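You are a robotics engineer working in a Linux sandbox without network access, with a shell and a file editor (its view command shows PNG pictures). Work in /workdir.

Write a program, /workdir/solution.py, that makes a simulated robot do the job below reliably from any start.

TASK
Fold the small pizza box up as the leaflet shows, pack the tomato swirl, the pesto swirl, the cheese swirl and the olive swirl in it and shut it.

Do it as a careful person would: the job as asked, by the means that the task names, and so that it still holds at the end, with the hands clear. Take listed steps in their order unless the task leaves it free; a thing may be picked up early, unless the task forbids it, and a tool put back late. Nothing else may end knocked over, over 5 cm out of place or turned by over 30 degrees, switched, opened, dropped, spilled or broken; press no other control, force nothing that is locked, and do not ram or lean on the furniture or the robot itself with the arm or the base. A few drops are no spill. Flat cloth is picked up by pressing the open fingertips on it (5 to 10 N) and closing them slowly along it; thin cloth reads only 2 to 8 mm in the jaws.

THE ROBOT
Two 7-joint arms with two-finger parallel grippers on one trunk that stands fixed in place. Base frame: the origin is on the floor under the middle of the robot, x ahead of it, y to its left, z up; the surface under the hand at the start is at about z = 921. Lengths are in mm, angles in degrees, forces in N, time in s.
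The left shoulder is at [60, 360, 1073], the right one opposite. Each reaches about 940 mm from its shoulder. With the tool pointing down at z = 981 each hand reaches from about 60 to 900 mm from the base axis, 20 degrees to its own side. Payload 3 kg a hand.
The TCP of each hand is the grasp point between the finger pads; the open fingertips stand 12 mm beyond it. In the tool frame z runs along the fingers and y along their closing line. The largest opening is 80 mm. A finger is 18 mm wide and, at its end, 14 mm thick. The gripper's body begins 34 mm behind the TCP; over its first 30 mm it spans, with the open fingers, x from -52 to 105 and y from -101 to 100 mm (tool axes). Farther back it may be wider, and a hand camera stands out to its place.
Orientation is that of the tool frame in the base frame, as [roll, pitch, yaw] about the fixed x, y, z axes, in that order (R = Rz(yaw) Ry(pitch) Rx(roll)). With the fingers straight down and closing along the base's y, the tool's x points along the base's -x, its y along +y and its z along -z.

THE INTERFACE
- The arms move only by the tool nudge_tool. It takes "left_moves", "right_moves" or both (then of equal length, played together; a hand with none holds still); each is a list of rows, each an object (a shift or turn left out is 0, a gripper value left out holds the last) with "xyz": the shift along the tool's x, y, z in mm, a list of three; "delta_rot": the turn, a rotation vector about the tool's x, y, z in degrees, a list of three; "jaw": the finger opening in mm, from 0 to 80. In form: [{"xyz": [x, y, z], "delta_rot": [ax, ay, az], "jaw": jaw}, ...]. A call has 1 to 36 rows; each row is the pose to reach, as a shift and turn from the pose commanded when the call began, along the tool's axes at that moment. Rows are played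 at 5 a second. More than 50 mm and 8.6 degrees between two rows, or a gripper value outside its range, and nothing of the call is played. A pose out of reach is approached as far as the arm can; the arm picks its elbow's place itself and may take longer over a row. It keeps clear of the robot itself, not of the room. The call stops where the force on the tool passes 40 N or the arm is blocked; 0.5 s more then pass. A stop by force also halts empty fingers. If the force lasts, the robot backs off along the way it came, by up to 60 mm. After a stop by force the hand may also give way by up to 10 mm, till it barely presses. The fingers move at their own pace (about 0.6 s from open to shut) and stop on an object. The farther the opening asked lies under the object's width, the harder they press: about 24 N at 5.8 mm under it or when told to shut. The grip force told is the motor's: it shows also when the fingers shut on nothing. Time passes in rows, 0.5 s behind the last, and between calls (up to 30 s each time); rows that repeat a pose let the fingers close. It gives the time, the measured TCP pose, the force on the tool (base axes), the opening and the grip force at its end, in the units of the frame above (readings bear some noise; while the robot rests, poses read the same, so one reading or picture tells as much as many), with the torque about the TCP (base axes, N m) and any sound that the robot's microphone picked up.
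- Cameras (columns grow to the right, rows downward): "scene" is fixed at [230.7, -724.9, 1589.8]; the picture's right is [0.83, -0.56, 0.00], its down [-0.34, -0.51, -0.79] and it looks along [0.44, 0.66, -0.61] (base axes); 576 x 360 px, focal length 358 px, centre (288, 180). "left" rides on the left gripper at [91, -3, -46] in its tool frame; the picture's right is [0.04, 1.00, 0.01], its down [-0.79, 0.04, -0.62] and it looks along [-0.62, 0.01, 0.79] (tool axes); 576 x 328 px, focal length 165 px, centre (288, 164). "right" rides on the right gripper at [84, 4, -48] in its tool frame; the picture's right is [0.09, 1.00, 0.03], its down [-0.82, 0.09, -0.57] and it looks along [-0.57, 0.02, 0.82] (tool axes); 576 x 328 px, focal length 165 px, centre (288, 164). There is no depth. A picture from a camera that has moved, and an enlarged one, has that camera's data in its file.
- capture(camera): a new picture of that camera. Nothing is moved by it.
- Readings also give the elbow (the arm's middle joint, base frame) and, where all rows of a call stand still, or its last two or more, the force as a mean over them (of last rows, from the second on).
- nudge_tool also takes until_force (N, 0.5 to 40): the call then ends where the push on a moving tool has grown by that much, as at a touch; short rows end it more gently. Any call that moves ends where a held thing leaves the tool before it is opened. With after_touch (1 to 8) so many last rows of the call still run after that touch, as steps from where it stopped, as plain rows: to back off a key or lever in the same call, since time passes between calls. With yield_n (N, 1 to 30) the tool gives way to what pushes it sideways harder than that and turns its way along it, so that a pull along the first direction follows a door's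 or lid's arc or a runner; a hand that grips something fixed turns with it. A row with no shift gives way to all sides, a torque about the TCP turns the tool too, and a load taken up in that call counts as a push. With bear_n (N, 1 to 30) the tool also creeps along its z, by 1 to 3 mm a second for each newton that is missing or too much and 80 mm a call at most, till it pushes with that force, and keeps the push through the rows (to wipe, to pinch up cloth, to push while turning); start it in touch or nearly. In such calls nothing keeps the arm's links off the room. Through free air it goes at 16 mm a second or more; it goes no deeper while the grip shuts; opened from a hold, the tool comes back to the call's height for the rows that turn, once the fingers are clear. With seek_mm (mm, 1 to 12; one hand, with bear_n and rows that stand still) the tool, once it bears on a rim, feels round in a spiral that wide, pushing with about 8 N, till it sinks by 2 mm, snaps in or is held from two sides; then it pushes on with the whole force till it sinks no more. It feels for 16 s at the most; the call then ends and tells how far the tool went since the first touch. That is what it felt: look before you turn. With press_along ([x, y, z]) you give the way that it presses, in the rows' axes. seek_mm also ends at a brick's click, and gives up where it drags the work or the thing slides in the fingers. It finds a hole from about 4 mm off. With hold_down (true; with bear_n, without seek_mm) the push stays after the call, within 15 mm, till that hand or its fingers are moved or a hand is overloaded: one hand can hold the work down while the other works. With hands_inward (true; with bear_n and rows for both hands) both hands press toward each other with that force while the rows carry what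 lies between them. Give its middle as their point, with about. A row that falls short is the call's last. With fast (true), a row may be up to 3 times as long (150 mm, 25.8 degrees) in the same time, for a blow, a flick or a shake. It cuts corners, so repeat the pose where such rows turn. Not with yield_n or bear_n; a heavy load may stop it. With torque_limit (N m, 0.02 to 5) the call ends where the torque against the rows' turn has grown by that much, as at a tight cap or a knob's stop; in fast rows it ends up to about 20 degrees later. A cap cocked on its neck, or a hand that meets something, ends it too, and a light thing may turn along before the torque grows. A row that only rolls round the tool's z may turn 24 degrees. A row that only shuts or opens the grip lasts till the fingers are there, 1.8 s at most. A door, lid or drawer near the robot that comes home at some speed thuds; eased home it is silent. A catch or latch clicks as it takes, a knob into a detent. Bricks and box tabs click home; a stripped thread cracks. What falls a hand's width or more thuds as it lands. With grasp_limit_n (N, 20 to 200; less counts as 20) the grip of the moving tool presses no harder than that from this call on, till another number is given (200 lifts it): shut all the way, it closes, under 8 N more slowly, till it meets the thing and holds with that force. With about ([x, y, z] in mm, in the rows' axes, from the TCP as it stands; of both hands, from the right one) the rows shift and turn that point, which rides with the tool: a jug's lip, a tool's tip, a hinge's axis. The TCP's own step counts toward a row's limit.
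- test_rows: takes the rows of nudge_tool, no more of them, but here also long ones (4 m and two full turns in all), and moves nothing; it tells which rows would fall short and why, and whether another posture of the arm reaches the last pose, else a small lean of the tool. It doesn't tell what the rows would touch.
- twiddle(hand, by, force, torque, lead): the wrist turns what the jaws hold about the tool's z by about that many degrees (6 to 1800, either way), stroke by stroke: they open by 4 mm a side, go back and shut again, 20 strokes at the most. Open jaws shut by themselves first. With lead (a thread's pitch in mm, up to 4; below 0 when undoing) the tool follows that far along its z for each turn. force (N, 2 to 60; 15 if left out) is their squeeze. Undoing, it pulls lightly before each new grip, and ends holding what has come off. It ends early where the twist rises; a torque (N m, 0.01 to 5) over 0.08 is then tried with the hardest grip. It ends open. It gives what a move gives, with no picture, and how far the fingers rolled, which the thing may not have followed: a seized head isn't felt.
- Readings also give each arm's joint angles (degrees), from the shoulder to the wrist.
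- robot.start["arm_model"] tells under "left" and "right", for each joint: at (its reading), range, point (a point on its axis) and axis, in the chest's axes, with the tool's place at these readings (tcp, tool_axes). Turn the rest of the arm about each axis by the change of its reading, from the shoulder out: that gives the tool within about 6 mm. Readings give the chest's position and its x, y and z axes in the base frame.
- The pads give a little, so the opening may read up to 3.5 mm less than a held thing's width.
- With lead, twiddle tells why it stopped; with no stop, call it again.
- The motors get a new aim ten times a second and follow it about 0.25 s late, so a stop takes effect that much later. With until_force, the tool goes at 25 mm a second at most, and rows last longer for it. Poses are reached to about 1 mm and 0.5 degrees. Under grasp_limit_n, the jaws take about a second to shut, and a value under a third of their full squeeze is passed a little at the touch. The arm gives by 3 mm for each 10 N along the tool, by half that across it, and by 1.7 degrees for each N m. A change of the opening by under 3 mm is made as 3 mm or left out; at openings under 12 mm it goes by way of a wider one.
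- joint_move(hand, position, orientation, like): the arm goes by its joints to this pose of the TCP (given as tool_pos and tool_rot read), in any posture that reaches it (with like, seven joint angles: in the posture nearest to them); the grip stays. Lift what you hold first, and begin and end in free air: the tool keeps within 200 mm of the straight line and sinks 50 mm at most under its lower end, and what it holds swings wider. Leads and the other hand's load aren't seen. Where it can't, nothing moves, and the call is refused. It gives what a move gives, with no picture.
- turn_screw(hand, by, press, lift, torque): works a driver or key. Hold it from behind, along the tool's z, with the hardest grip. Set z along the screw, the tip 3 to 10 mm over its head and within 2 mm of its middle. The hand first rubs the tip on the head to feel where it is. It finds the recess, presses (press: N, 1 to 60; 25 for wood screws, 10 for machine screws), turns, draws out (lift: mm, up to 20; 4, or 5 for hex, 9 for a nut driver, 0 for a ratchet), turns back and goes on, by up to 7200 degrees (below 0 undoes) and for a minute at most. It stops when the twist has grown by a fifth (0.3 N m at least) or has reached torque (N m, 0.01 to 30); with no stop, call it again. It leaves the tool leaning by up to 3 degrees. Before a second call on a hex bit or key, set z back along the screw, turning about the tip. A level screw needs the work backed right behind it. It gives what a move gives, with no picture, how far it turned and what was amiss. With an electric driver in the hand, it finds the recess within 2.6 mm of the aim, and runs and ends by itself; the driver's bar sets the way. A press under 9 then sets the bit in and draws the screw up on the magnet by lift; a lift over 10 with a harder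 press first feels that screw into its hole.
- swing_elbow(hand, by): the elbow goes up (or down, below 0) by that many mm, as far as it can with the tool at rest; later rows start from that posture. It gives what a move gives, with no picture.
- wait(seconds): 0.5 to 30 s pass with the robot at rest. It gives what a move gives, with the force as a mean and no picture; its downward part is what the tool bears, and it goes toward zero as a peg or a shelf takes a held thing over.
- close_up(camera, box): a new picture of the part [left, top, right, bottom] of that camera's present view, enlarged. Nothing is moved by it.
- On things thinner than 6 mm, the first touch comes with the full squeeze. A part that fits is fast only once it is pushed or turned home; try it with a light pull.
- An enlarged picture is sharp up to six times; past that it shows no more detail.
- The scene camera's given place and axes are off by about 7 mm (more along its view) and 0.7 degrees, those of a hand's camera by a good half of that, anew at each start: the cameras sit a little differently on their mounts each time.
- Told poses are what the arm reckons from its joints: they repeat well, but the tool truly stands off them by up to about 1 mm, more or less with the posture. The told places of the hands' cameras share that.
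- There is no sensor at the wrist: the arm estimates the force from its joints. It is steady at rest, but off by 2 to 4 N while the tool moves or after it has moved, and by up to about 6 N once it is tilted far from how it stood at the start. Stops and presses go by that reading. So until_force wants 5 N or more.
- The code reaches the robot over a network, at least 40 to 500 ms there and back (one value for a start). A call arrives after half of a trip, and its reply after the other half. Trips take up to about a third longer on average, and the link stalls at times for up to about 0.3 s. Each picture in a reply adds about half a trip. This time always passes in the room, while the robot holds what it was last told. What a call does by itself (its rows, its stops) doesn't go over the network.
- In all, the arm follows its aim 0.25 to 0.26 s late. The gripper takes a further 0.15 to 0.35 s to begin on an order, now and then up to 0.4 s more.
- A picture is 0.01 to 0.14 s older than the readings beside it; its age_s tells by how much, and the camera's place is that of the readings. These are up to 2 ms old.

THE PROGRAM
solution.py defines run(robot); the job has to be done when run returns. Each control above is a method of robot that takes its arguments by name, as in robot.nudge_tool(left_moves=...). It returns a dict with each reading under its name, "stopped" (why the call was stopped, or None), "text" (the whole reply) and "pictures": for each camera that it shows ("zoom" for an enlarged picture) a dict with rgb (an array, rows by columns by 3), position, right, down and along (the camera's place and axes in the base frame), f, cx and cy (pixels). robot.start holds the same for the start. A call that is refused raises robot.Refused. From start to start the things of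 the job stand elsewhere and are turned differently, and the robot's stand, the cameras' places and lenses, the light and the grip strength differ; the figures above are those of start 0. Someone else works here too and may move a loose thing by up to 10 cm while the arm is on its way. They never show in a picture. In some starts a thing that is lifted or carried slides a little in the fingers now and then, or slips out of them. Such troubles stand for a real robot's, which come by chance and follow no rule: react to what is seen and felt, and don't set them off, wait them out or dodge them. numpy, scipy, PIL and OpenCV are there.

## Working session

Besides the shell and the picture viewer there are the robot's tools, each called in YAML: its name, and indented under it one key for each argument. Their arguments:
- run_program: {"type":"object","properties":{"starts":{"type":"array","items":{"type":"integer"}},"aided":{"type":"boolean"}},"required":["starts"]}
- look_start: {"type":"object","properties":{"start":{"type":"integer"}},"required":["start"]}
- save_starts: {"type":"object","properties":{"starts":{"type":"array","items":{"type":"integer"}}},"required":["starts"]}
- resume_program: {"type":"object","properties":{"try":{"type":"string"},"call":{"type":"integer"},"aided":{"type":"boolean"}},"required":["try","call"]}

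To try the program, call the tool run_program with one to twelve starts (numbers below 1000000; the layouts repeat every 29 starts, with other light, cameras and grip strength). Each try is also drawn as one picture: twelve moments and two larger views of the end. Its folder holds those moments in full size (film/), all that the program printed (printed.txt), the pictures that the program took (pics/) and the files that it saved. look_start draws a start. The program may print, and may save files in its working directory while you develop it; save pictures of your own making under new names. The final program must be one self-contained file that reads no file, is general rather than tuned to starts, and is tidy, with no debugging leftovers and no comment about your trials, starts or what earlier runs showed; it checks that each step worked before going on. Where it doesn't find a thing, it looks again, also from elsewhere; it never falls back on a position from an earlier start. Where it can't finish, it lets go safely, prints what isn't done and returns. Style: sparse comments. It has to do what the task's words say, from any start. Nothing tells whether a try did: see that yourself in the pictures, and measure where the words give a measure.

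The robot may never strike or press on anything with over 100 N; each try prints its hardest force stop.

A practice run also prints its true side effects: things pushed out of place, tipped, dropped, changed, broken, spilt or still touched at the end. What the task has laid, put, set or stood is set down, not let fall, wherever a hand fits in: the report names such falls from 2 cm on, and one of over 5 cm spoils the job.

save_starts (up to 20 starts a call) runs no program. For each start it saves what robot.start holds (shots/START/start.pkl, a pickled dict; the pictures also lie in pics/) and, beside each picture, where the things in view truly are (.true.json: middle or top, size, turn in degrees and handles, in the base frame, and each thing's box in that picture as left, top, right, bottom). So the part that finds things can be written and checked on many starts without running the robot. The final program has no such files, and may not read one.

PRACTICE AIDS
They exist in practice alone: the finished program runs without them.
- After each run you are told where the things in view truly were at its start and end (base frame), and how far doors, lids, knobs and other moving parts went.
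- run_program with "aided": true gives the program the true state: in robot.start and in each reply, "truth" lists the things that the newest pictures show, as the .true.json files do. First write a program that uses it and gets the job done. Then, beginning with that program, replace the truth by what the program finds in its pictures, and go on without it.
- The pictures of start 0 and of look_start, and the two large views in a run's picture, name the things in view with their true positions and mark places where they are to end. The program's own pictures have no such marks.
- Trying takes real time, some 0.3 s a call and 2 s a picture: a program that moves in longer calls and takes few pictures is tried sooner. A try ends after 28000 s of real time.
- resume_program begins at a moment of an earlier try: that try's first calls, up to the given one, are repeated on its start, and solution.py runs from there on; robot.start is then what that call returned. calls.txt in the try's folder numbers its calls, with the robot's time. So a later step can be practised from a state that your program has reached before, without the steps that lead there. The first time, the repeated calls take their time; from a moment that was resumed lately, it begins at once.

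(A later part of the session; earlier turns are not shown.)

```bash
cd /workdir && cat mk.sh && wc -l src/*.py && cat src/core.py
```

```text
#!/bin/bash
cd /workdir; cat "$@" > solution.py; python3 -m py_compile solution.py
    23 src/aid.py
    50 src/clash.py
   186 src/core.py
    31 src/dev.py
    14 src/e1.py
    31 src/e10.py
    23 src/e11.py
    24 src/e12.py
    18 src/e13.py
    22 src/e14.py
    16 src/e15.py
     6 src/e16.py
    21 src/e17.py
    15 src/e18.py
     7 src/e19.py
    34 src/e2.py
     9 src/e20.py
     7 src/e21.py
    10 src/e22.py
    41 src/e23.py
    14 src/e24.py
    45 src/e3.py
    22 src/e4.py
    11 src/e5.py
    27 src/e6.py
    25 src/e7.py
    13 src/e8.py
    36 src/e9.py
   271 src/fold.py
   271 src/fold_v1.py
   326 src/hands.py
   402 src/job.py
   108 src/room.py
   227 src/vision.py
  2386 total
import re

import numpy as np
import cv2
from scipy.ndimage import gaussian_filter1d
from scipy.sparse import coo_matrix
from scipy.sparse.csgraph import dijkstra
from scipy.spatial import cKDTree
from scipy.spatial.transform import Rotation as Rot

SIDES = ('left', 'right')
SIGN = {'left': 1, 'right': -1}
OTHER = {'left': 'right', 'right': 'left'}
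SHOULDER = {s: np.array([60., 360 * k, 1073]) for s, k in SIGN.items()}
X, Y, Z = np.eye(3)


class Failed(Exception):
    pass


def vec(*a):
    return np.array(a, float)


def unit(v):
    return np.asarray(v, float) / np.linalg.norm(v)


def norm(v):
    return float(np.linalg.norm(v))


def wrap(deg):
    return (deg + 180) % 360 - 180


def cos(deg):
    return np.cos(np.radians(deg))


def sin(deg):
    return np.sin(np.radians(deg))


def heading(v):
    return float(np.degrees(np.arctan2(v[1], v[0])))


def turn(axis, deg):
    return Rot.from_rotvec(unit(axis) * np.radians(deg)).as_matrix()


def rotvec(R):
    return np.degrees(Rot.from_matrix(R).as_rotvec())


def down(yaw, toward=X, lean=0):
    """Fingers down, the camera toward the robot at yaw 0; the wrist leans toward a direction."""
    return turn(np.cross(Z, toward), lean) @ turn(Z, yaw) @ np.diag([-1., 1., -1.])


class Frame:
    """A place on the table. The box's frame has x toward its front wall."""

    def __init__(self, origin, yaw):
        self.o, self.yaw, self.R = np.array(origin, float), float(yaw), turn(Z, yaw)

    def world(self, p):
        return self.o + np.asarray(p, float) @ self.R.T

    def local(self, p):
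        return (np.asarray(p, float) - self.o) @ self.R

    def pose(self, p, R, jaw=None, spot=(0, 0, 12)):
        """The tool pose that puts a spot of the hand at p."""
        Q = self.R @ R
        return self.world(p) - Q @ vec(*spot), Q, jaw


class Rig:
    def __init__(self, robot):
        self.robot = robot
        self.last = robot.start
        self.carrying = False
        self.cmd = {s: self.pose(s) for s in SIDES}
        self.clicks = 0

    def pose(self, s):
        return (vec(*self.last[s + '_tool_pos']),
                Rot.from_euler('xyz', self.last[s + '_tool_rot'], degrees=True).as_matrix())

    def spot(self, s, spot=(0, 0, 12)):
        p, R = self.pose(s)
        return p + R @ vec(*spot)

    def force(self, s):
        return vec(*self.last[s + '_force'])

    def dense(self, s, way, mm, deg):
        p, R = self.cmd[s]
        out = []
        for q, Q, *jaw in way:
            rv = rotvec(R.T @ Q)
            n = int(np.ceil(max(1, norm(q - p) / mm - 1e-6, norm(rv) / deg - 1e-6)))
            for i in range(1, n + 1):
                out.append((p + (q - p) * i / n, R @ Rot.from_rotvec(rv * i / n, degrees=True).as_matrix(),
                            jaw[0] if jaw else None))
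            p, R = q, Q
        return out

    def go(self, ways, mm=45, deg=8, **options):
        """Plays waypoints (position, rotation, jaw) for one or both hands. False if a force ended it."""
        ways = {s: self.dense(s, w, mm, deg) for s, w in ways.items()}
        n = max(len(w) for w in ways.values())
        for w in ways.values():
            w += [w[-1]] * (n - len(w))
        i = 0
        while i < n:
            m = min(36, n - i)
            for s, w in ways.items():
                m = next((k for k in range(m) if norm(rotvec(self.cmd[s][1].T @ w[i + k][1])) > 160), m)
            moves = {}
            for s, w in ways.items():
                p, R = self.cmd[s]
                moves[s + '_moves'] = [
                    dict(xyz=(R.T @ (q - p)).tolist(), delta_rot=rotvec(R.T @ Q).tolist(),
                         **({} if jaw is None else {'jaw': float(jaw)})) for q, Q, jaw in w[i:i + m]]
            self.last = self.robot.nudge_tool(**moves, **options)
            self.clicks += ''.join(re.findall('heard:.*', self.last['text'])).count('click')
            if self.last['stopped']:
                self.cmd = {s: self.pose(s) for s in SIDES}
                row = re.search(r'row (\d+)', self.last['stopped'])
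                if self.carrying or 'left the tool' not in self.last['stopped']:
                    return False
                i += int(row[1]) if row else m
                continue
            i += m
            for s, w in ways.items():
                self.cmd[s] = w[i - 1][:2]
                if 'bear_n' in options:
                    self.cmd[s] = self.pose(s)
                elif norm(self.pose(s)[0] - self.cmd[s][0]) > 16:
                    self.cmd[s] = self.pose(s)
                    raise Failed('the %s hand fell short of its pose' % s)
        return True

    def settle(self, *sides):
        """In free air the commanded pose is the measured one."""
        for s in sides:
            p, R = self.pose(s)
            if norm(p - self.cmd[s][0]) > 1.6:
                self.cmd[s] = (p, R)

    def wound(self, s, p, R):
        """Yaw (in the wrist's range) and lean of a pose."""
        axis = np.cross(Z, -R[:, 2])
        lean = np.zeros(3) if norm(axis) < 1e-9 else unit(axis) * np.degrees(np.arccos(np.clip(-R[2, 2], -1, 1)))
        yaw = heading((Rot.from_rotvec(-lean, degrees=True).as_matrix() @ R)[:, 1]) - 90
        middle = heading(p - SHOULDER[s]) - 45 * SIGN[s]
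        return middle + wrap(yaw - middle), lean

    def sweep(self, s, a, b, n):
        (ya, la), (yb, lb) = self.wound(s, *a[:2]), self.wound(s, *b[:2])
        return [(a[0] + (b[0] - a[0]) * t,
                 Rot.from_rotvec(la + (lb - la) * t, degrees=True).as_matrix() @ down(ya + (yb - ya) * t),
                 b[2] if len(b) > 2 else None) for t in np.arange(1, n + 1) / n]

    def steps(self, s, a, b):
        (ya, la), (yb, lb) = self.wound(s, *a[:2]), self.wound(s, *b[:2])
        return int(np.ceil(max(1, norm(b[0] - a[0]) / 45, np.hypot(yb - ya, norm(lb - la)) / 7.5)))

    def fly(self, *legs):
        """Free-air legs, each {side: pose}; the hands keep in step."""
        sides = [s for s in SIDES if any(s in leg for leg in legs)]
        at = {s: self.cmd[s] for s in sides}
        ways = {s: [] for s in sides}
        for leg in legs:
            to = {s: leg.get(s, at[s]) for s in sides}
            n = max(self.steps(s, at[s], to[s]) for s in sides)
            for s in sides:
                ways[s] += self.sweep(s, at[s], to[s], n)
            at = to
        if not self.go(ways, mm=50, deg=8.5):
            raise Failed('a hand was stopped on its way')
        self.settle(*sides)
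```

```bash
cd /workdir && cat src/vision.py
```

```text
# The blank, flat, in the box's frame: parent panel, a point of the crease, the way out from it, corners.
def strip(u0, v0, u1, v1=None):
    return [(u0, v0), (u0, -v0), (u1, -(v1 or v0)), (u1, v1 or v0)]


CARD = 3.2
PANELS = {
    'base': (None, (0, 0), X, strip(-91.5, 86.5, 91.5)),
    'front': ('base', (91.5, 0), X, strip(91.5, 87.5, 142.5)),
    'top': ('front', (142.5, 0), X, strip(142.5, 87.5, 149.6, 83.5)),
    'inner': ('top', (149.6, 0), X, strip(149.6, 83.5, 199.5, 81)),
    'back': ('base', (-91.5, 0), -X, strip(-91.5, 87, -142.7)),
    'lid': ('back', (-142.7, 0), -X, strip(-142.7, 82.2, -315.8)),
    'flap': ('lid', (-315.8, 0), -X, strip(-315.8, 77, -357.5, 66))}
for _s, _k in SIGN.items():
    for _name, _parent, _at, _out, _corners in (
            ('side', 'base', (0, 86.5), Y * _k, [(88.3, 86.5), (88.3, 137.5), (-88.3, 137.5), (-88.3, 86.5)]),
            ('front ear', _s + ' side', (88.3, 0), X,
             [(88.3, 89.5), (148, 89.5), (148, 126), (128, 135.5), (88.3, 135.5)]),
            ('back ear', _s + ' side', (-88.3, 0), -X,
             [(-88.3, 89.5), (-146.3, 89.5), (-146.3, 126), (-126, 135.5), (-88.3, 135.5)]),
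            ('wing', 'lid', (0, 82.2), Y * _k,
             [(-149, 82.2), (-151, 93), (-172, 113), (-196, 124.5), (-291.5, 124.5), (-308.5, 82.2)])):
        PANELS[_s + ' ' + _name] = (_parent, vec(*_at) * (1, _k), _out, np.array(_corners) * (1, _k))
CREASES = list(PANELS)[1:]
SLABS = {name: np.array([(u, v, z) for z in (0, CARD) for u, v in p[3]]) for name, p in PANELS.items()}


def folded(angles):
    """The corners of each panel with the creases at these angles."""
    place = {'base': (np.eye(3), np.zeros(3))}
    for name, a in zip(CREASES, angles):
        parent, at, out, _ = PANELS[name]
        (R, t), Q, p = place[parent], turn((out[1], -out[0], 0), a), vec(*at, CARD / 2)
        place[name] = (R @ Q, t + R @ (p - Q @ p))
    return [SLABS[name] @ R.T + t for name, (R, t) in place.items()]


def bun(x, y, foot, width, height):
    round_ = np.arange(0, 360, 20)
    return np.vstack([np.c_[x + r * width * cos(round_), y + r * width * sin(round_), 0 * round_ + foot + z * height]
                      for z, r in ((0, .43), (.2, .485), (.45, .5), (.75, .475), (1, .39))])


def lookup(image, px, outside=0):
    flat = np.clip(px.reshape(-1, 2), -9, 9999).astype(np.float32) - .5
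    n = len(flat)
    flat = np.pad(flat, ((0, 2048 - n % 2048), (0, 0))).reshape(-1, 2048, 2)
    return cv2.remap(image, flat, None, cv2.INTER_LINEAR, borderValue=outside).ravel()[:n].reshape(px.shape[:-1])


def grid(*axes):
    return np.stack(np.meshgrid(*axes, indexing='ij'), -1).reshape(-1, len(axes)).astype(float)


class View:
    """A picture, with maps of what the fingers leave open and of what is yellower than the table.

    With beyond set to the card's tint, only pastry counts as yellow.
    """

    def __init__(self, picture, table_z, side=None, hand=None, mount=np.zeros(6), beyond=0):
        self.side, self.mount = side, mount
        self.eye = vec(*picture['position'])
        self.axes = np.array([picture[k] for k in ('right', 'down', 'along')], float)
        self.f, self.centre = picture['f'], vec(picture['cx'], picture['cy'])
        self.rgb = cv2.GaussianBlur(np.asarray(picture['rgb'], np.float32), (0, 0), .8)
        warm, blue = self.rgb[..., :2].mean(2), self.rgb[..., 2]
        self.open = np.ones(blue.shape, np.float32)
        if hand:
            p, R, jaw = hand
            for k in (1, -1):
                finger = np.vstack([grid((-13, 13), (-4, 19), (-6, 16)), grid((-18, 18), (-4, 32), (-36,))])
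                self.hide(p + (finger + Y * jaw / 2) * (1, k, 1) @ R.T)
            self.open[-30:] = 0
        px = self.project(grid(np.arange(360, 900, 12), np.arange(-550, 450, 12), (table_z,)))
        px = px[lookup(self.open, px) > .99]
        tint = np.log((warm + 10) / (blue + 10))
        tints, greys = (lookup(tint, px), lookup(warm, px)) if len(px) > 50 else (tint.ravel(), warm.ravel())
        table = tints < np.percentile(tints, 25) + .15
        self.tint = tint - np.float32(np.median(tints[table]) + beyond)
        self.light = warm / np.float32(np.median(greys[table]))
        self.yellow = np.clip((self.tint - .09) / .12, 0, 1)
        sure = (self.tint > .2) & (self.open > 0)
        self.blue = blue - warm * np.float32(np.median(blue[sure] / warm[sure]) if sure.any() else .6)

    @property
    def vote(self):
        return (2 * self.yellow - 1) * self.open

    def hide(self, body):
        cv2.fillConvexPoly(self.open, cv2.convexHull(self.project(body).astype(np.int32)), 0)

    def project(self, P, mount=None):
        m = self.mount if mount is None else mount
        q = (P - self.eye) @ (Rot.from_rotvec(m[3:], degrees=True).as_matrix() @ self.axes).T + m[:3]
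        return np.where(q[..., 2:] > 8, self.centre + self.f * q[..., :2] / np.maximum(q[..., 2:], 8), -1e5)

    def outline(self, bodies):
        """Points (two corner numbers and a share) and normals on the joint outline of convex bodies."""
        found, hulls, first = [np.zeros((0, 7))], [], 0
        for px in bodies:
            if px.min() > -1e4:
                a = cv2.convexHull(px.astype(np.float32), returnPoints=False)[:, 0]
                b = np.roll(a, -1)
                d = px[b] - px[a]
                length = np.linalg.norm(d, axis=1) + 1e-9
                normal = np.c_[d[:, 1], -d[:, 0]] / length[:, None]
                hulls.append((normal, (normal * px[a]).sum(1)))
                for i, j, n, count in zip(a, b, normal, np.minimum(np.round(length / 3), 60).astype(int)):
                    t = (np.arange(count)[:, None] + .5) / max(count, 1)
                    found.append(np.c_[np.tile((first + i, first + j, *n), (count, 1)), t, px[i] + t * (px[j] - px[i])])
            first += len(px)
        found = np.vstack(found)
        normal, px = found[:, 2:4], found[:, 5:]

        def covered(by):
            return sum((((px + by * normal) @ n.T < c).all(1) for n, c in hulls), np.zeros(len(px))) > 0

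        keep = ~covered(.5) & ~covered(2) & ~covered(4) & covered(-2.5)
        keep &= (lookup(self.open, px + 4 * normal) > .99) & (lookup(self.open, px - 4 * normal) > .99)
        return found[keep, 0].astype(int), found[keep, 1].astype(int), found[keep, 4:5], normal[keep]

    def edges(self, px, normal, reach):
        """How far along each normal the yellow ends; nan where it doesn't."""
        t = np.arange(-reach - 2.5, reach + 2.6, .25)
        line = px[:, None] + t[:, None] * normal[:, None]
        across = normal[:, None, ::-1] * (1, -1)
        blue = sum(lookup(self.blue, line + k * across) for k in (-1, 0, 1))
        tint = sum(lookup(self.tint, line + k * across) for k in (-1, 0, 1)) / 3
        inside, outside = tint[:, :-20], tint[:, 20:]
        step = (blue[:, 14:-6] - blue[:, 6:-14]) * (inside > .13) * (outside < np.minimum(.2, inside - .08))
        best = step.argmax(1)
        return np.where((step.max(1) > 0) & (best > 0) & (best < step.shape[1] - 1), t[best + 10], np.nan)

    def agreement(self, bodies):
        mask = np.zeros(self.vote.shape, np.uint8)
        for px in map(self.project, bodies):
            if px.min() > -1e4:
                cv2.fillConvexPoly(mask, cv2.convexHull((px * 8 - 4).astype(np.int32)), 1, shift=3)
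        return float((self.vote * mask).sum())


def fit_outline(views, shape, guess, spread, reaches=(9, 6, 4, 2.5, 2.5), mounts=lambda q, view: None):
    """Fits shape(q) to the yellow outline. Gives q, its errors and, per view, the share of outline that matches."""
    guess, spread = np.append(guess, 0), np.append(spread, .4)
    q, free = guess.copy(), np.flatnonzero(spread)
    for reach in reaches:
        bodies = shape(q[:-1])
        cuts = np.cumsum([len(b) for b in bodies])[:-1]
        nudged = [q] + [q + .01 * spread * (np.arange(len(q)) == i) for i in free[:-1]]
        corners = [np.vstack(shape(p[:-1])) for p in nudged]
        rows, gaps, match = [], [], []
        for view in views:
            px = np.array([view.project(c, mounts(p, view)) for c, p in zip(corners, nudged)])
            i, j, t, normal = view.outline(np.split(px[0], cuts))
            px = px[:, i] + t * (px[:, j] - px[:, i])
            gap = view.edges(px[0], normal, reach) - q[-1]
            ok = np.isfinite(gap)
            rows.append(np.c_[((px[1:] - px[0]) * normal).sum(2).T * 100, np.full(len(i), spread[-1])][ok])
            gaps.append(gap[ok])
            match.append((np.abs(gap[ok]) < 1.5).sum() / max(len(gap), 20))
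        J, gap, prior = np.vstack(rows), np.concatenate(gaps), (guess - q)[free] / spread[free]
        step = np.zeros(len(free))
        for width in np.geomspace(reach, max(.6, reach / 6), 6):
            W = J.T / (1 + ((gap - J @ step) / width) ** 2)
            H = W @ J + np.eye(len(free))
            step = np.linalg.solve(H, W @ gap + prior)
        q[free] += step * spread[free]
    error = np.zeros(len(q))
    error[free] = np.sqrt(np.diag(np.linalg.inv(H))) * spread[free]
    return q[:-1], error[:-1], np.array(match)


def best_place(views, bodies, z, xs, ys, yaws):
    """The place at which most of the box falls on yellow."""
    spots = np.vstack([(b[:len(b) // 2] - b.mean(0)) * k + b.mean(0) for b in bodies for k in (.8, .4)])
    shifts = grid(xs, ys, (z,))
    score = np.array([sum(lookup(v.vote, v.project(shifts[:, None] + spots @ turn(Z, yaw).T)).mean(1) for v in views)
                      for yaw in yaws])
    i, j = np.unravel_index(score.argmax(), score.shape)
    return Frame(shifts[j], yaws[i])


def mean_seen(views, image, P, least=1):
    """The mean of a map over the views that show each point; 0 where too few do."""
    seen = [(lookup(v.open, v.project(P)) > .99, lookup(image(v).astype(np.float32), v.project(P))) for v in views]
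    count = sum(ok for ok, _ in seen)
    return sum(ok * value for ok, value in seen) / np.maximum(count, 1) * (count >= least)


def find_table_edge(views, z):
    """The near edge, as a frame whose x points onto the table."""
    lines, ys = grid(np.arange(120, 440, 4), np.arange(-12, 12.1, .75)), np.arange(-600, 500, 12)
    P = np.stack(np.broadcast_arrays(lines[:, :1] - ys * np.tan(np.radians(lines[:, 1:])), ys, z), -1)
    score = 0
    for v in views:
        on, off = v.project(P + 7 * X), v.project(P - 7 * X)
        inside = lookup(v.light, on)
        plain = (lookup(v.vote, on) < -.5) & (lookup(v.vote, off) < 0) & (inside > .65)
        score += (np.clip(inside - lookup(v.light, off), 0, .25) * plain).sum(1)
    x, yaw = lines[score.argmax()]
    return Frame((x, 0, z), yaw)


def find_posts(views, edge):
    """Spots where something dark stands on the table."""
    P = edge.world(grid(np.arange(60, 620, 10), np.arange(-760, 100, 10), (0,)))
    dark = [mean_seen(views, lambda v: v.light < .68, P + Z * h, 2) for h in (25, 45, 65)]
    return P[np.mean(dark, axis=0) > .7, :2]


def find_swirls(views, edge, count):
    """Rough middles of round orange things with no orange about them."""
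    xs, ys = np.arange(0, 580, 4), np.arange(-500, 660, 4)
    P = edge.world(grid(xs, ys, (25,))).reshape(len(xs), len(ys), 3)
    orange = mean_seen(views, lambda v: v.yellow, P).astype(np.float32)
    r = np.hypot(*np.mgrid[-12:13, -12:13]) * 4
    disc, ring = r < 21, (r > 35) & (r < 48)
    score = cv2.filter2D(orange, -1, disc / disc.sum() - ring / ring.sum())
    found = []
    while len(found) < count and score.max() > .45:
        found.append(P[np.unravel_index(score.argmax(), score.shape)])
        score[np.linalg.norm(P - found[-1], axis=2) < 42] = 0
    return np.reshape(found, (-1, 3))
```

```bash
cd /workdir && cat src/room.py && cat src/hands.py
```

```text
def mirrored(*points):
    return np.array([(u, v * k) for u, v in points for k in (1, -1)], float)


RIM = mirrored((201, 0), (199, 81), (148, 130), (75, 137), (0, 137), (-75, 137), (-146, 130),
               (-200, 124), (-250, 124), (-292, 124), (-357, 66), (-357, 0))
LID_RIM = mirrored((93, 0), *[(u, 88) for u in range(-320, 100, 59)])
WING_RIM = np.vstack([LID_RIM, mirrored((-196, 124), (-252, 130), (-292, 124), (-357, 66), (-365, 0))])
PRESS_SPOTS = mirrored((174, 50), (116, 112), (60, 112), (0, 112), (-60, 112), (-116, 112),
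                       (-215, 103), (-272, 103), (-336, 40))

# For each stage: the box's turn, its rim, what must lie on the table, and where each wrist has to go.
STAGES = {
    'tray': (-36, RIM, mirrored((0, 160), (-92, 87)),
             [(135, 125), (110, 80), (0, 60)], [(255, -14), (0, -160), (-135, -125), (135, -125)]),
    'wings': (-45, WING_RIM, [(-378, -19), (-252, -145)], [(-390, 0), (-252, 150), (-50, 88)], [(-252, -150)]),
    'pack': (-45, LID_RIM, mirrored((-140, 87)), mirrored((33, 33), (-33, 33)), [(0, -100)]),
    'lid': (-45, LID_RIM, [(-232, -87)], [(-470, 12), (-390, 0), (-5, 30)], [(237, 0), (175, -87), (-115, -87)])}


def placed(places, points):
    """Points of the box's frame for each of many places (x, y, yaw)."""
    (u, v), (x, y, yaw) = np.transpose(points), places.T[:, :, None]
    return np.stack([x + u * cos(yaw) - v * sin(yaw), y + u * sin(yaw) + v * cos(yaw)], -1)


def distance(P, p):
    return np.linalg.norm(P[..., :2] - p[:2], axis=-1)


def short(of, values):
    return np.maximum(0, of - values).max(-1)


class Room:
    """Where on the table the box and the hands can go."""

    def __init__(self, edge, posts, board):
        self.edge, self.posts, self.board = edge, cKDTree(np.vstack([posts, (0, -2000)])), board

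    def depth(self, P):
        return (P[..., :2] - self.edge.o[:2]) @ self.edge.R[:2, 0]

    def clearance(self, P):
        return np.min([distance(P, self.board) - 145, self.posts.query(P)[0] - 20, (580 - self.depth(P)) / 2,
                       P[..., 0] - 20, *[distance(P, SHOULDER[s]) - 95 for s in SIDES]], axis=0)

    def ease(self, s, P):
        """By how much a hand there is within its reach and clear of what stands about."""
        d = distance(P, SHOULDER[s])
        return np.min([760 - d, d - 255, self.posts.query(P)[0] - 135, 520 - self.depth(P)], axis=0)

    def stage(self, name, near=None):
        yaw, rim, borne, *wrists = STAGES[name]
        places = grid(np.arange(340, 720, 10), np.arange(-380, 80, 10), np.arange(-9, 10, 3) + yaw)
        gaps = self.clearance(placed(places, rim))
        cost = short(30, gaps) + 2 * short(0, gaps) + 3 * short(20, self.depth(placed(places, borne)))
        for s, points in zip(SIDES, wrists):
            ease = self.ease(s, placed(places, points))
            cost += 3 * short(10, ease) + .1 * short(50, ease)
        cost += np.abs(places[:, 2] - yaw) + .03 * distance(places, vec(520, -90))
        if near:
            cost += .3 * distance(places, near.o) + 1.1 * np.abs(places[:, 2] - near.yaw)
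        x, y, yaw = places[cost.argmin()]
        return Frame((x, y, 0), yaw)

    def route(self, start, goal):
        """Places (x, y, yaw) through which the flat blank can slide."""
        shape = (31, 37, 36)
        places = grid(260 + 20 * np.arange(31), 20 * np.arange(37) - 520, goal.yaw + 10 * np.arange(36))
        middles = places[:, :2].copy()
        places[:, :2] = placed(places, [(78, 0)])[:, 0]
        rim = placed(places, RIM)
        cost = (1 + short(35, self.clearance(rim)) ** 1.5 / 20 + short(0, self.depth(rim)) / 150
                + short(90, self.depth(middles)[:, None]) / 3
                + sum(short(60, self.ease(s, rim).max(1, keepdims=True) - 60) for s in SIDES) / 30)
        cells = np.indices(shape).reshape(3, -1)
        a, b, weights = [], [], []
        for step in grid(*[(-1, 0, 1)] * 3).astype(int)[14:]:
            to = cells + step[:, None]
            ok = ((to[:2] >= 0) & (to[:2] < np.array(shape)[:2, None])).all(0)
            a.append(np.flatnonzero(ok))
            b.append(np.ravel_multi_index(to[:, ok], shape, mode='wrap'))
            weights.append((cost[a[-1]] + cost[b[-1]]) * norm(step * (1, 1, 1.7)))
        graph = coo_matrix((np.concatenate(weights), (np.concatenate(a), np.concatenate(b))), (len(cost),) * 2)
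        first, last = ((distance(middles, f.world((-78, 0, 0))) + 9 * np.abs(wrap(places[:, 2] - f.yaw))).argmin()
                       for f in (start, goal))
        onward = dijkstra(graph, directed=False, indices=last, return_predecessors=True)[1]
        nodes = [first]
        while nodes[-1] != last:
            nodes.append(onward[nodes[-1]])
        way = np.vstack([(*start.o[:2], start.yaw), places[nodes[1:-1]], (*goal.o[:2], goal.yaw)])
        way[:, 2] = np.unwrap(way[:, 2], period=360)
        way[1:-1] = gaussian_filter1d(way, .8, axis=0, mode='nearest')[1:-1]
        return way

    def stroke(self, way):
        """The two spots to press on that carry the blank farthest along a route, and how far."""
        P = placed(way[:9], PRESS_SPOTS)
        left, right = ((self.ease(s, P) > 0) & (self.depth(P) > 25) for s in SIDES)
        apart = P[:, :, None] - P[:, None]
        span = np.linalg.norm(apart[0], axis=-1)
        good = left[:, :, None] & right[:, None] & (apart[..., 1] > 170) & (span > 200)
        count = np.cumprod(good, axis=0).sum(0)
        pair = np.unravel_index((count + np.minimum(span, 340) / 130 * (count > 1)).argmax(), span.shape)
        return PRESS_SPOTS[list(pair)], count[pair]


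HIGH = 140
TOE = (-9, 0, 12)


def ray(deg):
    return vec(cos(deg), 0, sin(deg))


def lid_point(a, reach, off=CARD / 2):
    """A point of the lid when it has swung up by a degrees, the back wall first."""
    return (vec(-91.5, 0, CARD / 2) + 51.2 * ray(180 - min(90.5, .93 * a))
            + reach * ray(180 - a) + off * ray(270 - a))


class Hands:
    """The single moves of the folding, in the frame of the box."""

    def __init__(self, robot):
        self.robot = robot
        self.rig = Rig(robot)
        self.box = Frame((0, 0, 921), 0)
        self.angles = dict.fromkeys(CREASES, 0.)

    def lifted(self, s, z=HIGH, pose=None):
        p, *rest = pose or self.rig.cmd[s]
        return (p + Z * max(0, self.box.o[2] + z + 12 - p[2]), *rest)

    def travel(self, goals):
        """Up, apart, round, together and, slowly at the last, down."""
        g = self.rig
        up = {s: self.lifted(s) for s in SIDES}
        over = {**up, **{s: self.lifted(s, HIGH, goal) for s, goal in goals.items()}}
        middle = np.mean([over[s][0][1] for s in SIDES])

        def apart(poses):
            return {s: (within_reach(s, p + Y * SIGN[s] * max(0, 160 - SIGN[s] * (p[1] - middle))), *rest)
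                    for s, (p, *rest) in poses.items()}

        turning = max(norm(rotvec(up[s][1].T @ over[s][1])) for s in SIDES) > 35
        g.fly(up, *[apart(up), apart(over)] * turning, over, {s: self.lifted(s, 75, goals[s]) for s in goals})
        low = {s: [goal] for s, goal in goals.items() if goal[0][2] < self.box.o[2] + 87}
        if low:
            self.play(low, mm=11)

    def play(self, ways, **options):
        if not self.rig.go(ways, **options):
            raise Failed('a hand was stopped')

    def work(self, s, way, **options):
        self.play({s: way}, **options)

    def pressed(self, s, depth, brace=0):
        """The pose that presses the fingertips on the card; the arm's give makes about 2 N a millimetre."""
        p, R = self.rig.cmd[s]
        low = p[2] + 12 * R[2, 2] - np.abs(R[2, :2]) @ (9, 13.5)
        return p + Z * (self.box.o[2] + CARD - depth - low) + brace, R

    def hold(self, s, depth=9, brace=0):
        self.work(s, [self.pressed(s, depth), self.pressed(s, depth, brace)], mm=2)

    def pinch(self, *sides):
        g = self.rig
        self.play({s: [(*g.cmd[s], 0)] * 4 for s in sides})
        if not all(.8 < g.last[s + '_opening'] < 7 for s in sides):
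            raise Failed('the card is not between the fingers')

    def let_go(self, *sides, jaw=None):
        g = self.rig
        if jaw:
            g.go({s: [(*g.cmd[s], jaw)] * 3 for s in sides})
        for s in sides:
            g.cmd[s] = g.pose(s)
        g.fly({s: self.lifted(s) for s in sides})

    def presser(self, p, away, lean):
        return self.box.pose((*p, 9), down(heading(-away), away, lean), 0)

    def wall_grip(self, s, u, lean=15):
        R = turn(X, -SIGN[s]) @ down(90 + 90 * np.sign(u), X * np.sign(u), lean)
        return self.box.pose((u, 87 * SIGN[s], 33), R, np.interp(self.angles[s + ' side'], [65, 86], [70, 28]))

    def slide(self, way, spots):
        """Presses on the flat blank and slides it through a list of places."""
        g, b = self.rig, self.box
        line = unit((*(spots['left'] - spots['right']), 0)) if len(spots) == 2 else Y @ b.R
        self.travel({s: self.presser(p, line * SIGN[s], 6) for s, p in spots.items()})
        self.play({s: [self.pressed(s, 4)] for s in spots}, mm=2)
        frames = [Frame((x, y, b.o[2]), yaw) for x, y, yaw in way]
        self.play({s: [(f.world(b.local(g.cmd[s][0])), f.R @ b.R.T @ g.cmd[s][1]) for f in frames] for s in spots},
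                  mm=15)
        self.note('slid')
        self.box = frames[-1]
        self.let_go(*spots)

    def carry(self, s, goal):
        b = self.box
        self.travel({s: self.wall_grip(s, -50), OTHER[s]: self.aside(OTHER[s], b, goal)})
        self.pinch(s)
        p, R = self.rig.cmd[s]
        self.box = Frame((*goal.o[:2], b.o[2]), goal.yaw)
        self.work(s, [(self.box.world(b.local(p)), goal.R @ b.R.T @ R)], mm=15, deg=3)
        self.let_go(s, jaw=28)

    def aside(self, s, *places):
        y = SIGN[s] * max(SIGN[s] * f.o[1] + 330 for f in places)
        return within_reach(s, vec(places[0].o[0] - 130, y, self.box.o[2] + 230)), down(-45 * SIGN[s]), 80

    def pry(self, s, holder, hinge, out, length, yaw):
        """Lifts a flat flap off the table with a finger pad pressed on its edge."""
        g, b, top, jaw = self.rig, self.box, 32, 50
        x, y = (out @ down(yaw))[:2]
        toe = (-9 * np.sign(np.round(x, 3)), np.sign(y) * jaw / 2, 12)
        away = down(yaw)[:, 1] * np.sign(y)

        def at(r, z):
            return b.pose(hinge + out * r + Z * z, down(yaw, away, np.interp(z, [8, 25], [4.2, 9])), jaw, toe)

        def where():
            p = b.local(g.spot(s, toe)) - hinge
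            return vec(p @ out, p[2])

        self.travel({s: at(length + 9, 9), OTHER[s]: holder})
        self.hold(OTHER[s], 11, b.R @ out * 4)
        for bite in (7.5, 8.5, 9.5):
            self.work(s, [at(length + 9, 9), at(length + 7, 4)])
            self.work(s, [at(length + 5, -.5), at(length - 4, -.5), at(length - 4, -.5)], mm=2.5)
            edge, floor = where()
            self.note('bite', where())
            r = edge - bite
            self.work(s, [at(r, -.5)] * 2
                      + [at(r * cos(a), floor + r * sin(a)) for a in [*range(4, top, 4), *[top] * 10]])
            caught = norm(where() - (0, floor)) > r + 2.5
            self.note('top', where(), caught)
            self.work(s, [at(r * cos(a), floor + r * sin(a))
                          for a, r in ((top - 8, r + 1), (top - 16, r + 5), (12, length + 12))], mm=8)
            if caught:
                break
        self.let_go(*SIDES)

    def fold_over(self, s, holder, hinge, out, radius, now, over):
        """Pushes a raised flap over with the shut fingers and waits for the crease to set."""
        def at(a, r=radius):
            p = hinge + turn(np.cross(out, Z), a) @ (out * r - Z * CARD / 2) + Z * CARD / 2
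            return self.box.pose(p, down(heading(-out), out, np.interp(a, [0, 90, 155, 178], [4, 20, 20, 0])), 0, TOE)

        start = max(4, now - 30)
        self.travel({s: at(start, radius + 22), OTHER[s]: holder})
        self.hold(OTHER[s])
        self.work(s, [at(a) for a in np.linspace(start, over, int((over - start) / 7) + 1)], mm=10)
        self.robot.wait(seconds=5)
        self.note('over', over)
        self.work(s, [at(a) for a in np.linspace(over, 55, 8)] + [at(50, radius + 25)])
        self.let_go(*SIDES)

    def push_ear(self, s, end, now, over):
        """One hand holds the far side wall; a finger of the other pushes an ear round toward its own wall."""
        k = SIGN[s]

        def at(a):
            p = (vec(88.3 * end, 86.5 * k, 31) + 36 * vec(end * cos(a), -k * sin(a), 0)
                 + CARD / 2 * vec(end * sin(a), k * cos(a), 0))
            pad = k * p[1] + np.interp(a, [80, 100], [13.5, 0])
            jaw = 54 if a < 105 else np.interp(a, [105, 130], [106, 88.1]) - pad
            return self.box.pose((p[0] + 9 * end, k * (pad + jaw / 2), p[2]), down(90 + 90 * end), jaw)

        start = min(now - 28, 60)
        self.travel({OTHER[s]: self.wall_grip(OTHER[s], -55 * end), s: at(start)})
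        self.pinch(OTHER[s])
        self.work(s, [at(a) for a in np.linspace(start, over, int((over - start) / 6))])
        self.robot.wait(seconds=5)
        self.note('over', over, self.rig.last[s + '_opening'])
        self.work(s, [(*at(a)[:2], at(a - 14)[2]) for a in np.linspace(over, 68, 14)])
        self.let_go(*SIDES, jaw=54)

    def on_front(self, s, u, z, lean, jaw, y=0):
        """Fingers astride the front wall; y picks a spot of the hand toward the outer finger."""
        R = down(-90 * SIGN[s], X, lean)
        return self.box.pose((u, 14 * SIGN[s], z), R, jaw, (0, np.sign(R[0, 1]) * y, 12))

    def lift_front(self, s):
        """The tray is raised for a moment so that a pad gets a full hold on the far edge."""
        t = OTHER[s]
        self.travel({t: self.wall_grip(t, -58, 22), s: self.on_front(s, 208, 9, 4.2, 50, 25)})
        self.pinch(t)
        p, R = self.rig.cmd[t]
        self.work(t, [(p + Z * 14, R)], mm=5)
        self.work(s, [self.on_front(s, u, z, 12, 50, 25) for u, z in ((206, 6), (204, 4), (192.5, 4))], mm=3)
        self.work(t, [(p, R)], mm=5)
        self.note('bite')
        way = [self.on_front(s, *front_point(a, min(4, a / 3), min(4, a / 3), np.interp(a, [30, 75], [43, 37])),
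                             12, 50, 25) for a in [3, *range(6, 87, 4)]]
        self.work(s, way, mm=10)
        self.robot.wait(seconds=3)
        self.note('lifted', look=True)
        self.work(s, way[:9:-3], mm=20)
        self.let_go(*SIDES, jaw=50)

    def roll_front(self, s):
        """Pushes the front wall upright, rolls the inner wall over the ears and squeezes the two together."""
        t = OTHER[s]
        if self.angles['top'] + self.angles['inner'] < 60:
            first = min(42, self.angles['front'] - 3)
            way = [self.on_front(s, *(front_point(first, 0, 0, 44) + (22, 0)), 12, 45, -36)]
            way += [self.on_front(s, *front_point(*a, 44), lean, 45, -36) for *a, lean in (
                (first, 0, 0, 12), (55, 3, 3, 14), (70, 5, 5, 18), (90, 6, 6, 22), (92, 25, 9, 26), (91, 50, 10, 28))]
            way += [self.on_front(s, *front_point(*a, 30.5), 28, 45, -22.5)
                    for a in ((89, 62, 10), (86, 75, 12), (85, 85, 15))]
        else:
            way = [self.on_front(s, u, z, 28, jaw, jaw / 2)
                   for u, z, jaw in ((140, 32, 80), (97, 38, 80), *[(97, 38, 45)] * 4)]
        self.travel({t: self.wall_grip(t, -58, 22), s: way[0]})
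        self.pinch(t)
        self.work(s, way, mm=6)
        self.note('level', look=True)
        self.work(s, [self.on_front(s, u, z, lean, jaw, jaw / 2) for u, z, lean, jaw in (
            (95.5, 31, 22, 43), (94.5, 29, 14, 40), (94, 26, 6, 36), (93.5, 23, 0, 32),
            (94.5, 19, -3, 29), (95.5, 15, -6, 29)) for _ in range(3)])
        self.note('down', look=True)
        self.work(s, [self.on_front(s, 94, 15, -5, 0, 10)] + [self.on_front(s, 93.3, 14, -3, 0, 4.8)] * 5)
        self.note('shut', self.rig.last[s + '_opening'], look=True)
        if self.rig.last[s + '_opening'] > 13:
            raise Failed('the inner wall did not go down')
        self.seat_tabs(s)

    def seat_tabs(self, s):
        """Leaning the pinch inward draws the inner wall down until its tabs click."""
        g = self.rig
        for z, leans in ((14, (2, -2, -7)), (30, (0, -7, -14)), (22, (3, -5, -12))):
            self.work(s, [self.on_front(s, 88.3, z, leans[0], 16)] * 4 + [self.on_front(s, 88.3, z, leans[0], 0)] * 5
                      + [self.on_front(s, 88.3, z - i, lean, 0) for i, lean in enumerate(leans)], deg=3)
            self.note('seat', g.clicks, g.last[s + '_opening'], look=True)
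            if g.clicks >= 2:
                break
        self.work(s, [self.on_front(s, 88.3, z, 0, 64)] * 4)
        self.let_go(*SIDES, jaw=64)

    def press_front(self, s):
        """Presses the inner wall the last millimetre home."""
        def at(z):
            return self.box.pose((78, -14 * SIGN[s], z), down(180), 0)

        self.travel({s: at(62), OTHER[s]: self.wall_grip(OTHER[s], -58, 22)})
        self.pinch(OTHER[s])
        self.work(s, [at(45)] * 4, mm=2)
        self.note('press', look=True)
        self.let_go(*SIDES, jaw=28)

    def lift_lid(self, s):
        """Creases the back wall, lifting by the flap, while the other hand draws the tray within reach."""
        b, t = self.box, OTHER[s]
        grip = self.wall_grip(t, 25, 30)

        def shift(a):
            return -b.R[:, 0] * np.interp(a, [50, 100], [0, 140])

        def at(a, jaw=None):
            flap = np.interp(a, [0, 100], [self.angles['flap'] - 3, 30])
            p = (vec(-91.5, 30 * SIGN[s], CARD / 2) + np.interp(a, [0, 30], [224.3, 227.3]) * ray(180 - a)
                 + 24 * ray(180 - flap - a))
            return Frame(b.o + shift(a), b.yaw).pose(p, down(-90 * SIGN[s], -X, 88 - flap - a), jaw)

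        def swing(angles):
            self.play({s: [at(a) for a in angles], t: [(grip[0] + shift(a), grip[1]) for a in angles]})

        self.travel({t: grip, s: at(0, 36)})
        self.pinch(*SIDES)
        swing(range(0, 101, 4))
        self.robot.wait(seconds=5)
        self.note('lifted', look=True)
        swing([*range(100, 50, -4), 50])
        self.work(s, [at(50, 50)] * 3)

    def on_lid(self, s, p, y=53.5):
        R = down(-90 * SIGN[s], -X, 28)
        return self.box.pose(p + Y * 12 * SIGN[s], R, 80, (0, np.sign(R[0, 1]) * y, 12))

    def lower_lid(self, s):
        """Pushes the lid over from behind, a finger at the back wall, till the wings are in."""
        g, t = self.rig, OTHER[s]
        self.work(t, [(*g.cmd[t], 28)] * 5 + [self.wall_grip(t, 62, 33)], mm=20)
        self.pinch(t)
        self.work(s, [self.lifted(s, 240), self.on_lid(s, (-325, 0, 265)), self.on_lid(s, (-325, 0, 95))], mm=35)
        self.work(s, [self.on_lid(s, lid_point(a, 173) - 14 * ray(118)) for a in range(30, 61, 5)]
                  + [self.on_lid(s, lid_point(a, np.interp(a, [75, 92, 108, 125], [158, 140, 135, 86])))
                     for a in range(65, 138, 3)], mm=22)
        self.note('over', look=True)
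        p, R = g.cmd[t]
        p_out = p - R[:, 2] * 45
        self.work(t, [(p, R, 28)] * 4 + [(p_out, R), (p_out + self.box.R @ vec(100, 0, 20), R)])
        self.work(s, [self.on_lid(s, lid_point(a, 86)) for a in (144, 152)]
                  + [self.on_lid(s, lid_point(a, 72.5), 40) for a in (156, 160)], mm=10)
        self.note('down', look=True)

    def tuck_flap(self, s):
        t = OTHER[s]

        def at(p, lean=25):
            return self.box.pose(p, down(180, X, lean), 40, TOE)

        def tuck(a, flap, reach):
            return at(lid_point(a, 173.1, 0) + reach * ray(180 - a - flap) + CARD / 2 * ray(270 - a - flap))

        self.work(t, [at((150, 0, 125)), at((112, 0, 125)), tuck(160, 35, 37)], mm=25)
        self.work(t, [tuck(160, a, np.interp(a, [45, 120], [36, 24])) for a in range(45, 121, 15)], mm=4)
        self.note('tucked', look=True)
        self.play({s: [self.on_lid(s, lid_point(a, 72.5), 40) for a in range(160, 172)],
                   t: [tuck(a, 120, 24) for a in range(160, 172)]})
        self.work(t, [at((100, 0, 63)), at((100, 0, 105), 15), at((60, 0, 105), 10)], mm=15)
        self.work(t, [at((60, 0, 59), 10)], mm=4)
        self.note('press', look=True)
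        self.robot.wait(seconds=6)
        self.let_go(*SIDES)


def front_point(wall, top, inner, reach):
    """(u, z) of a point on the inner wall's outer face, with the three front creases at these angles."""
    way = wall + top + inner
    return (vec(91.5, 0, CARD / 2) + 51 * ray(wall) + 7.1 * ray(wall + top)
            + reach * ray(way) + CARD / 2 * ray(way - 90))[::2]


def within_reach(s, p, most=760):
    d = distance(p, SHOULDER[s])
    return p + (p - SHOULDER[s]) * (1, 1, 0) * (np.clip(d, 290, most) / d - 1)
```

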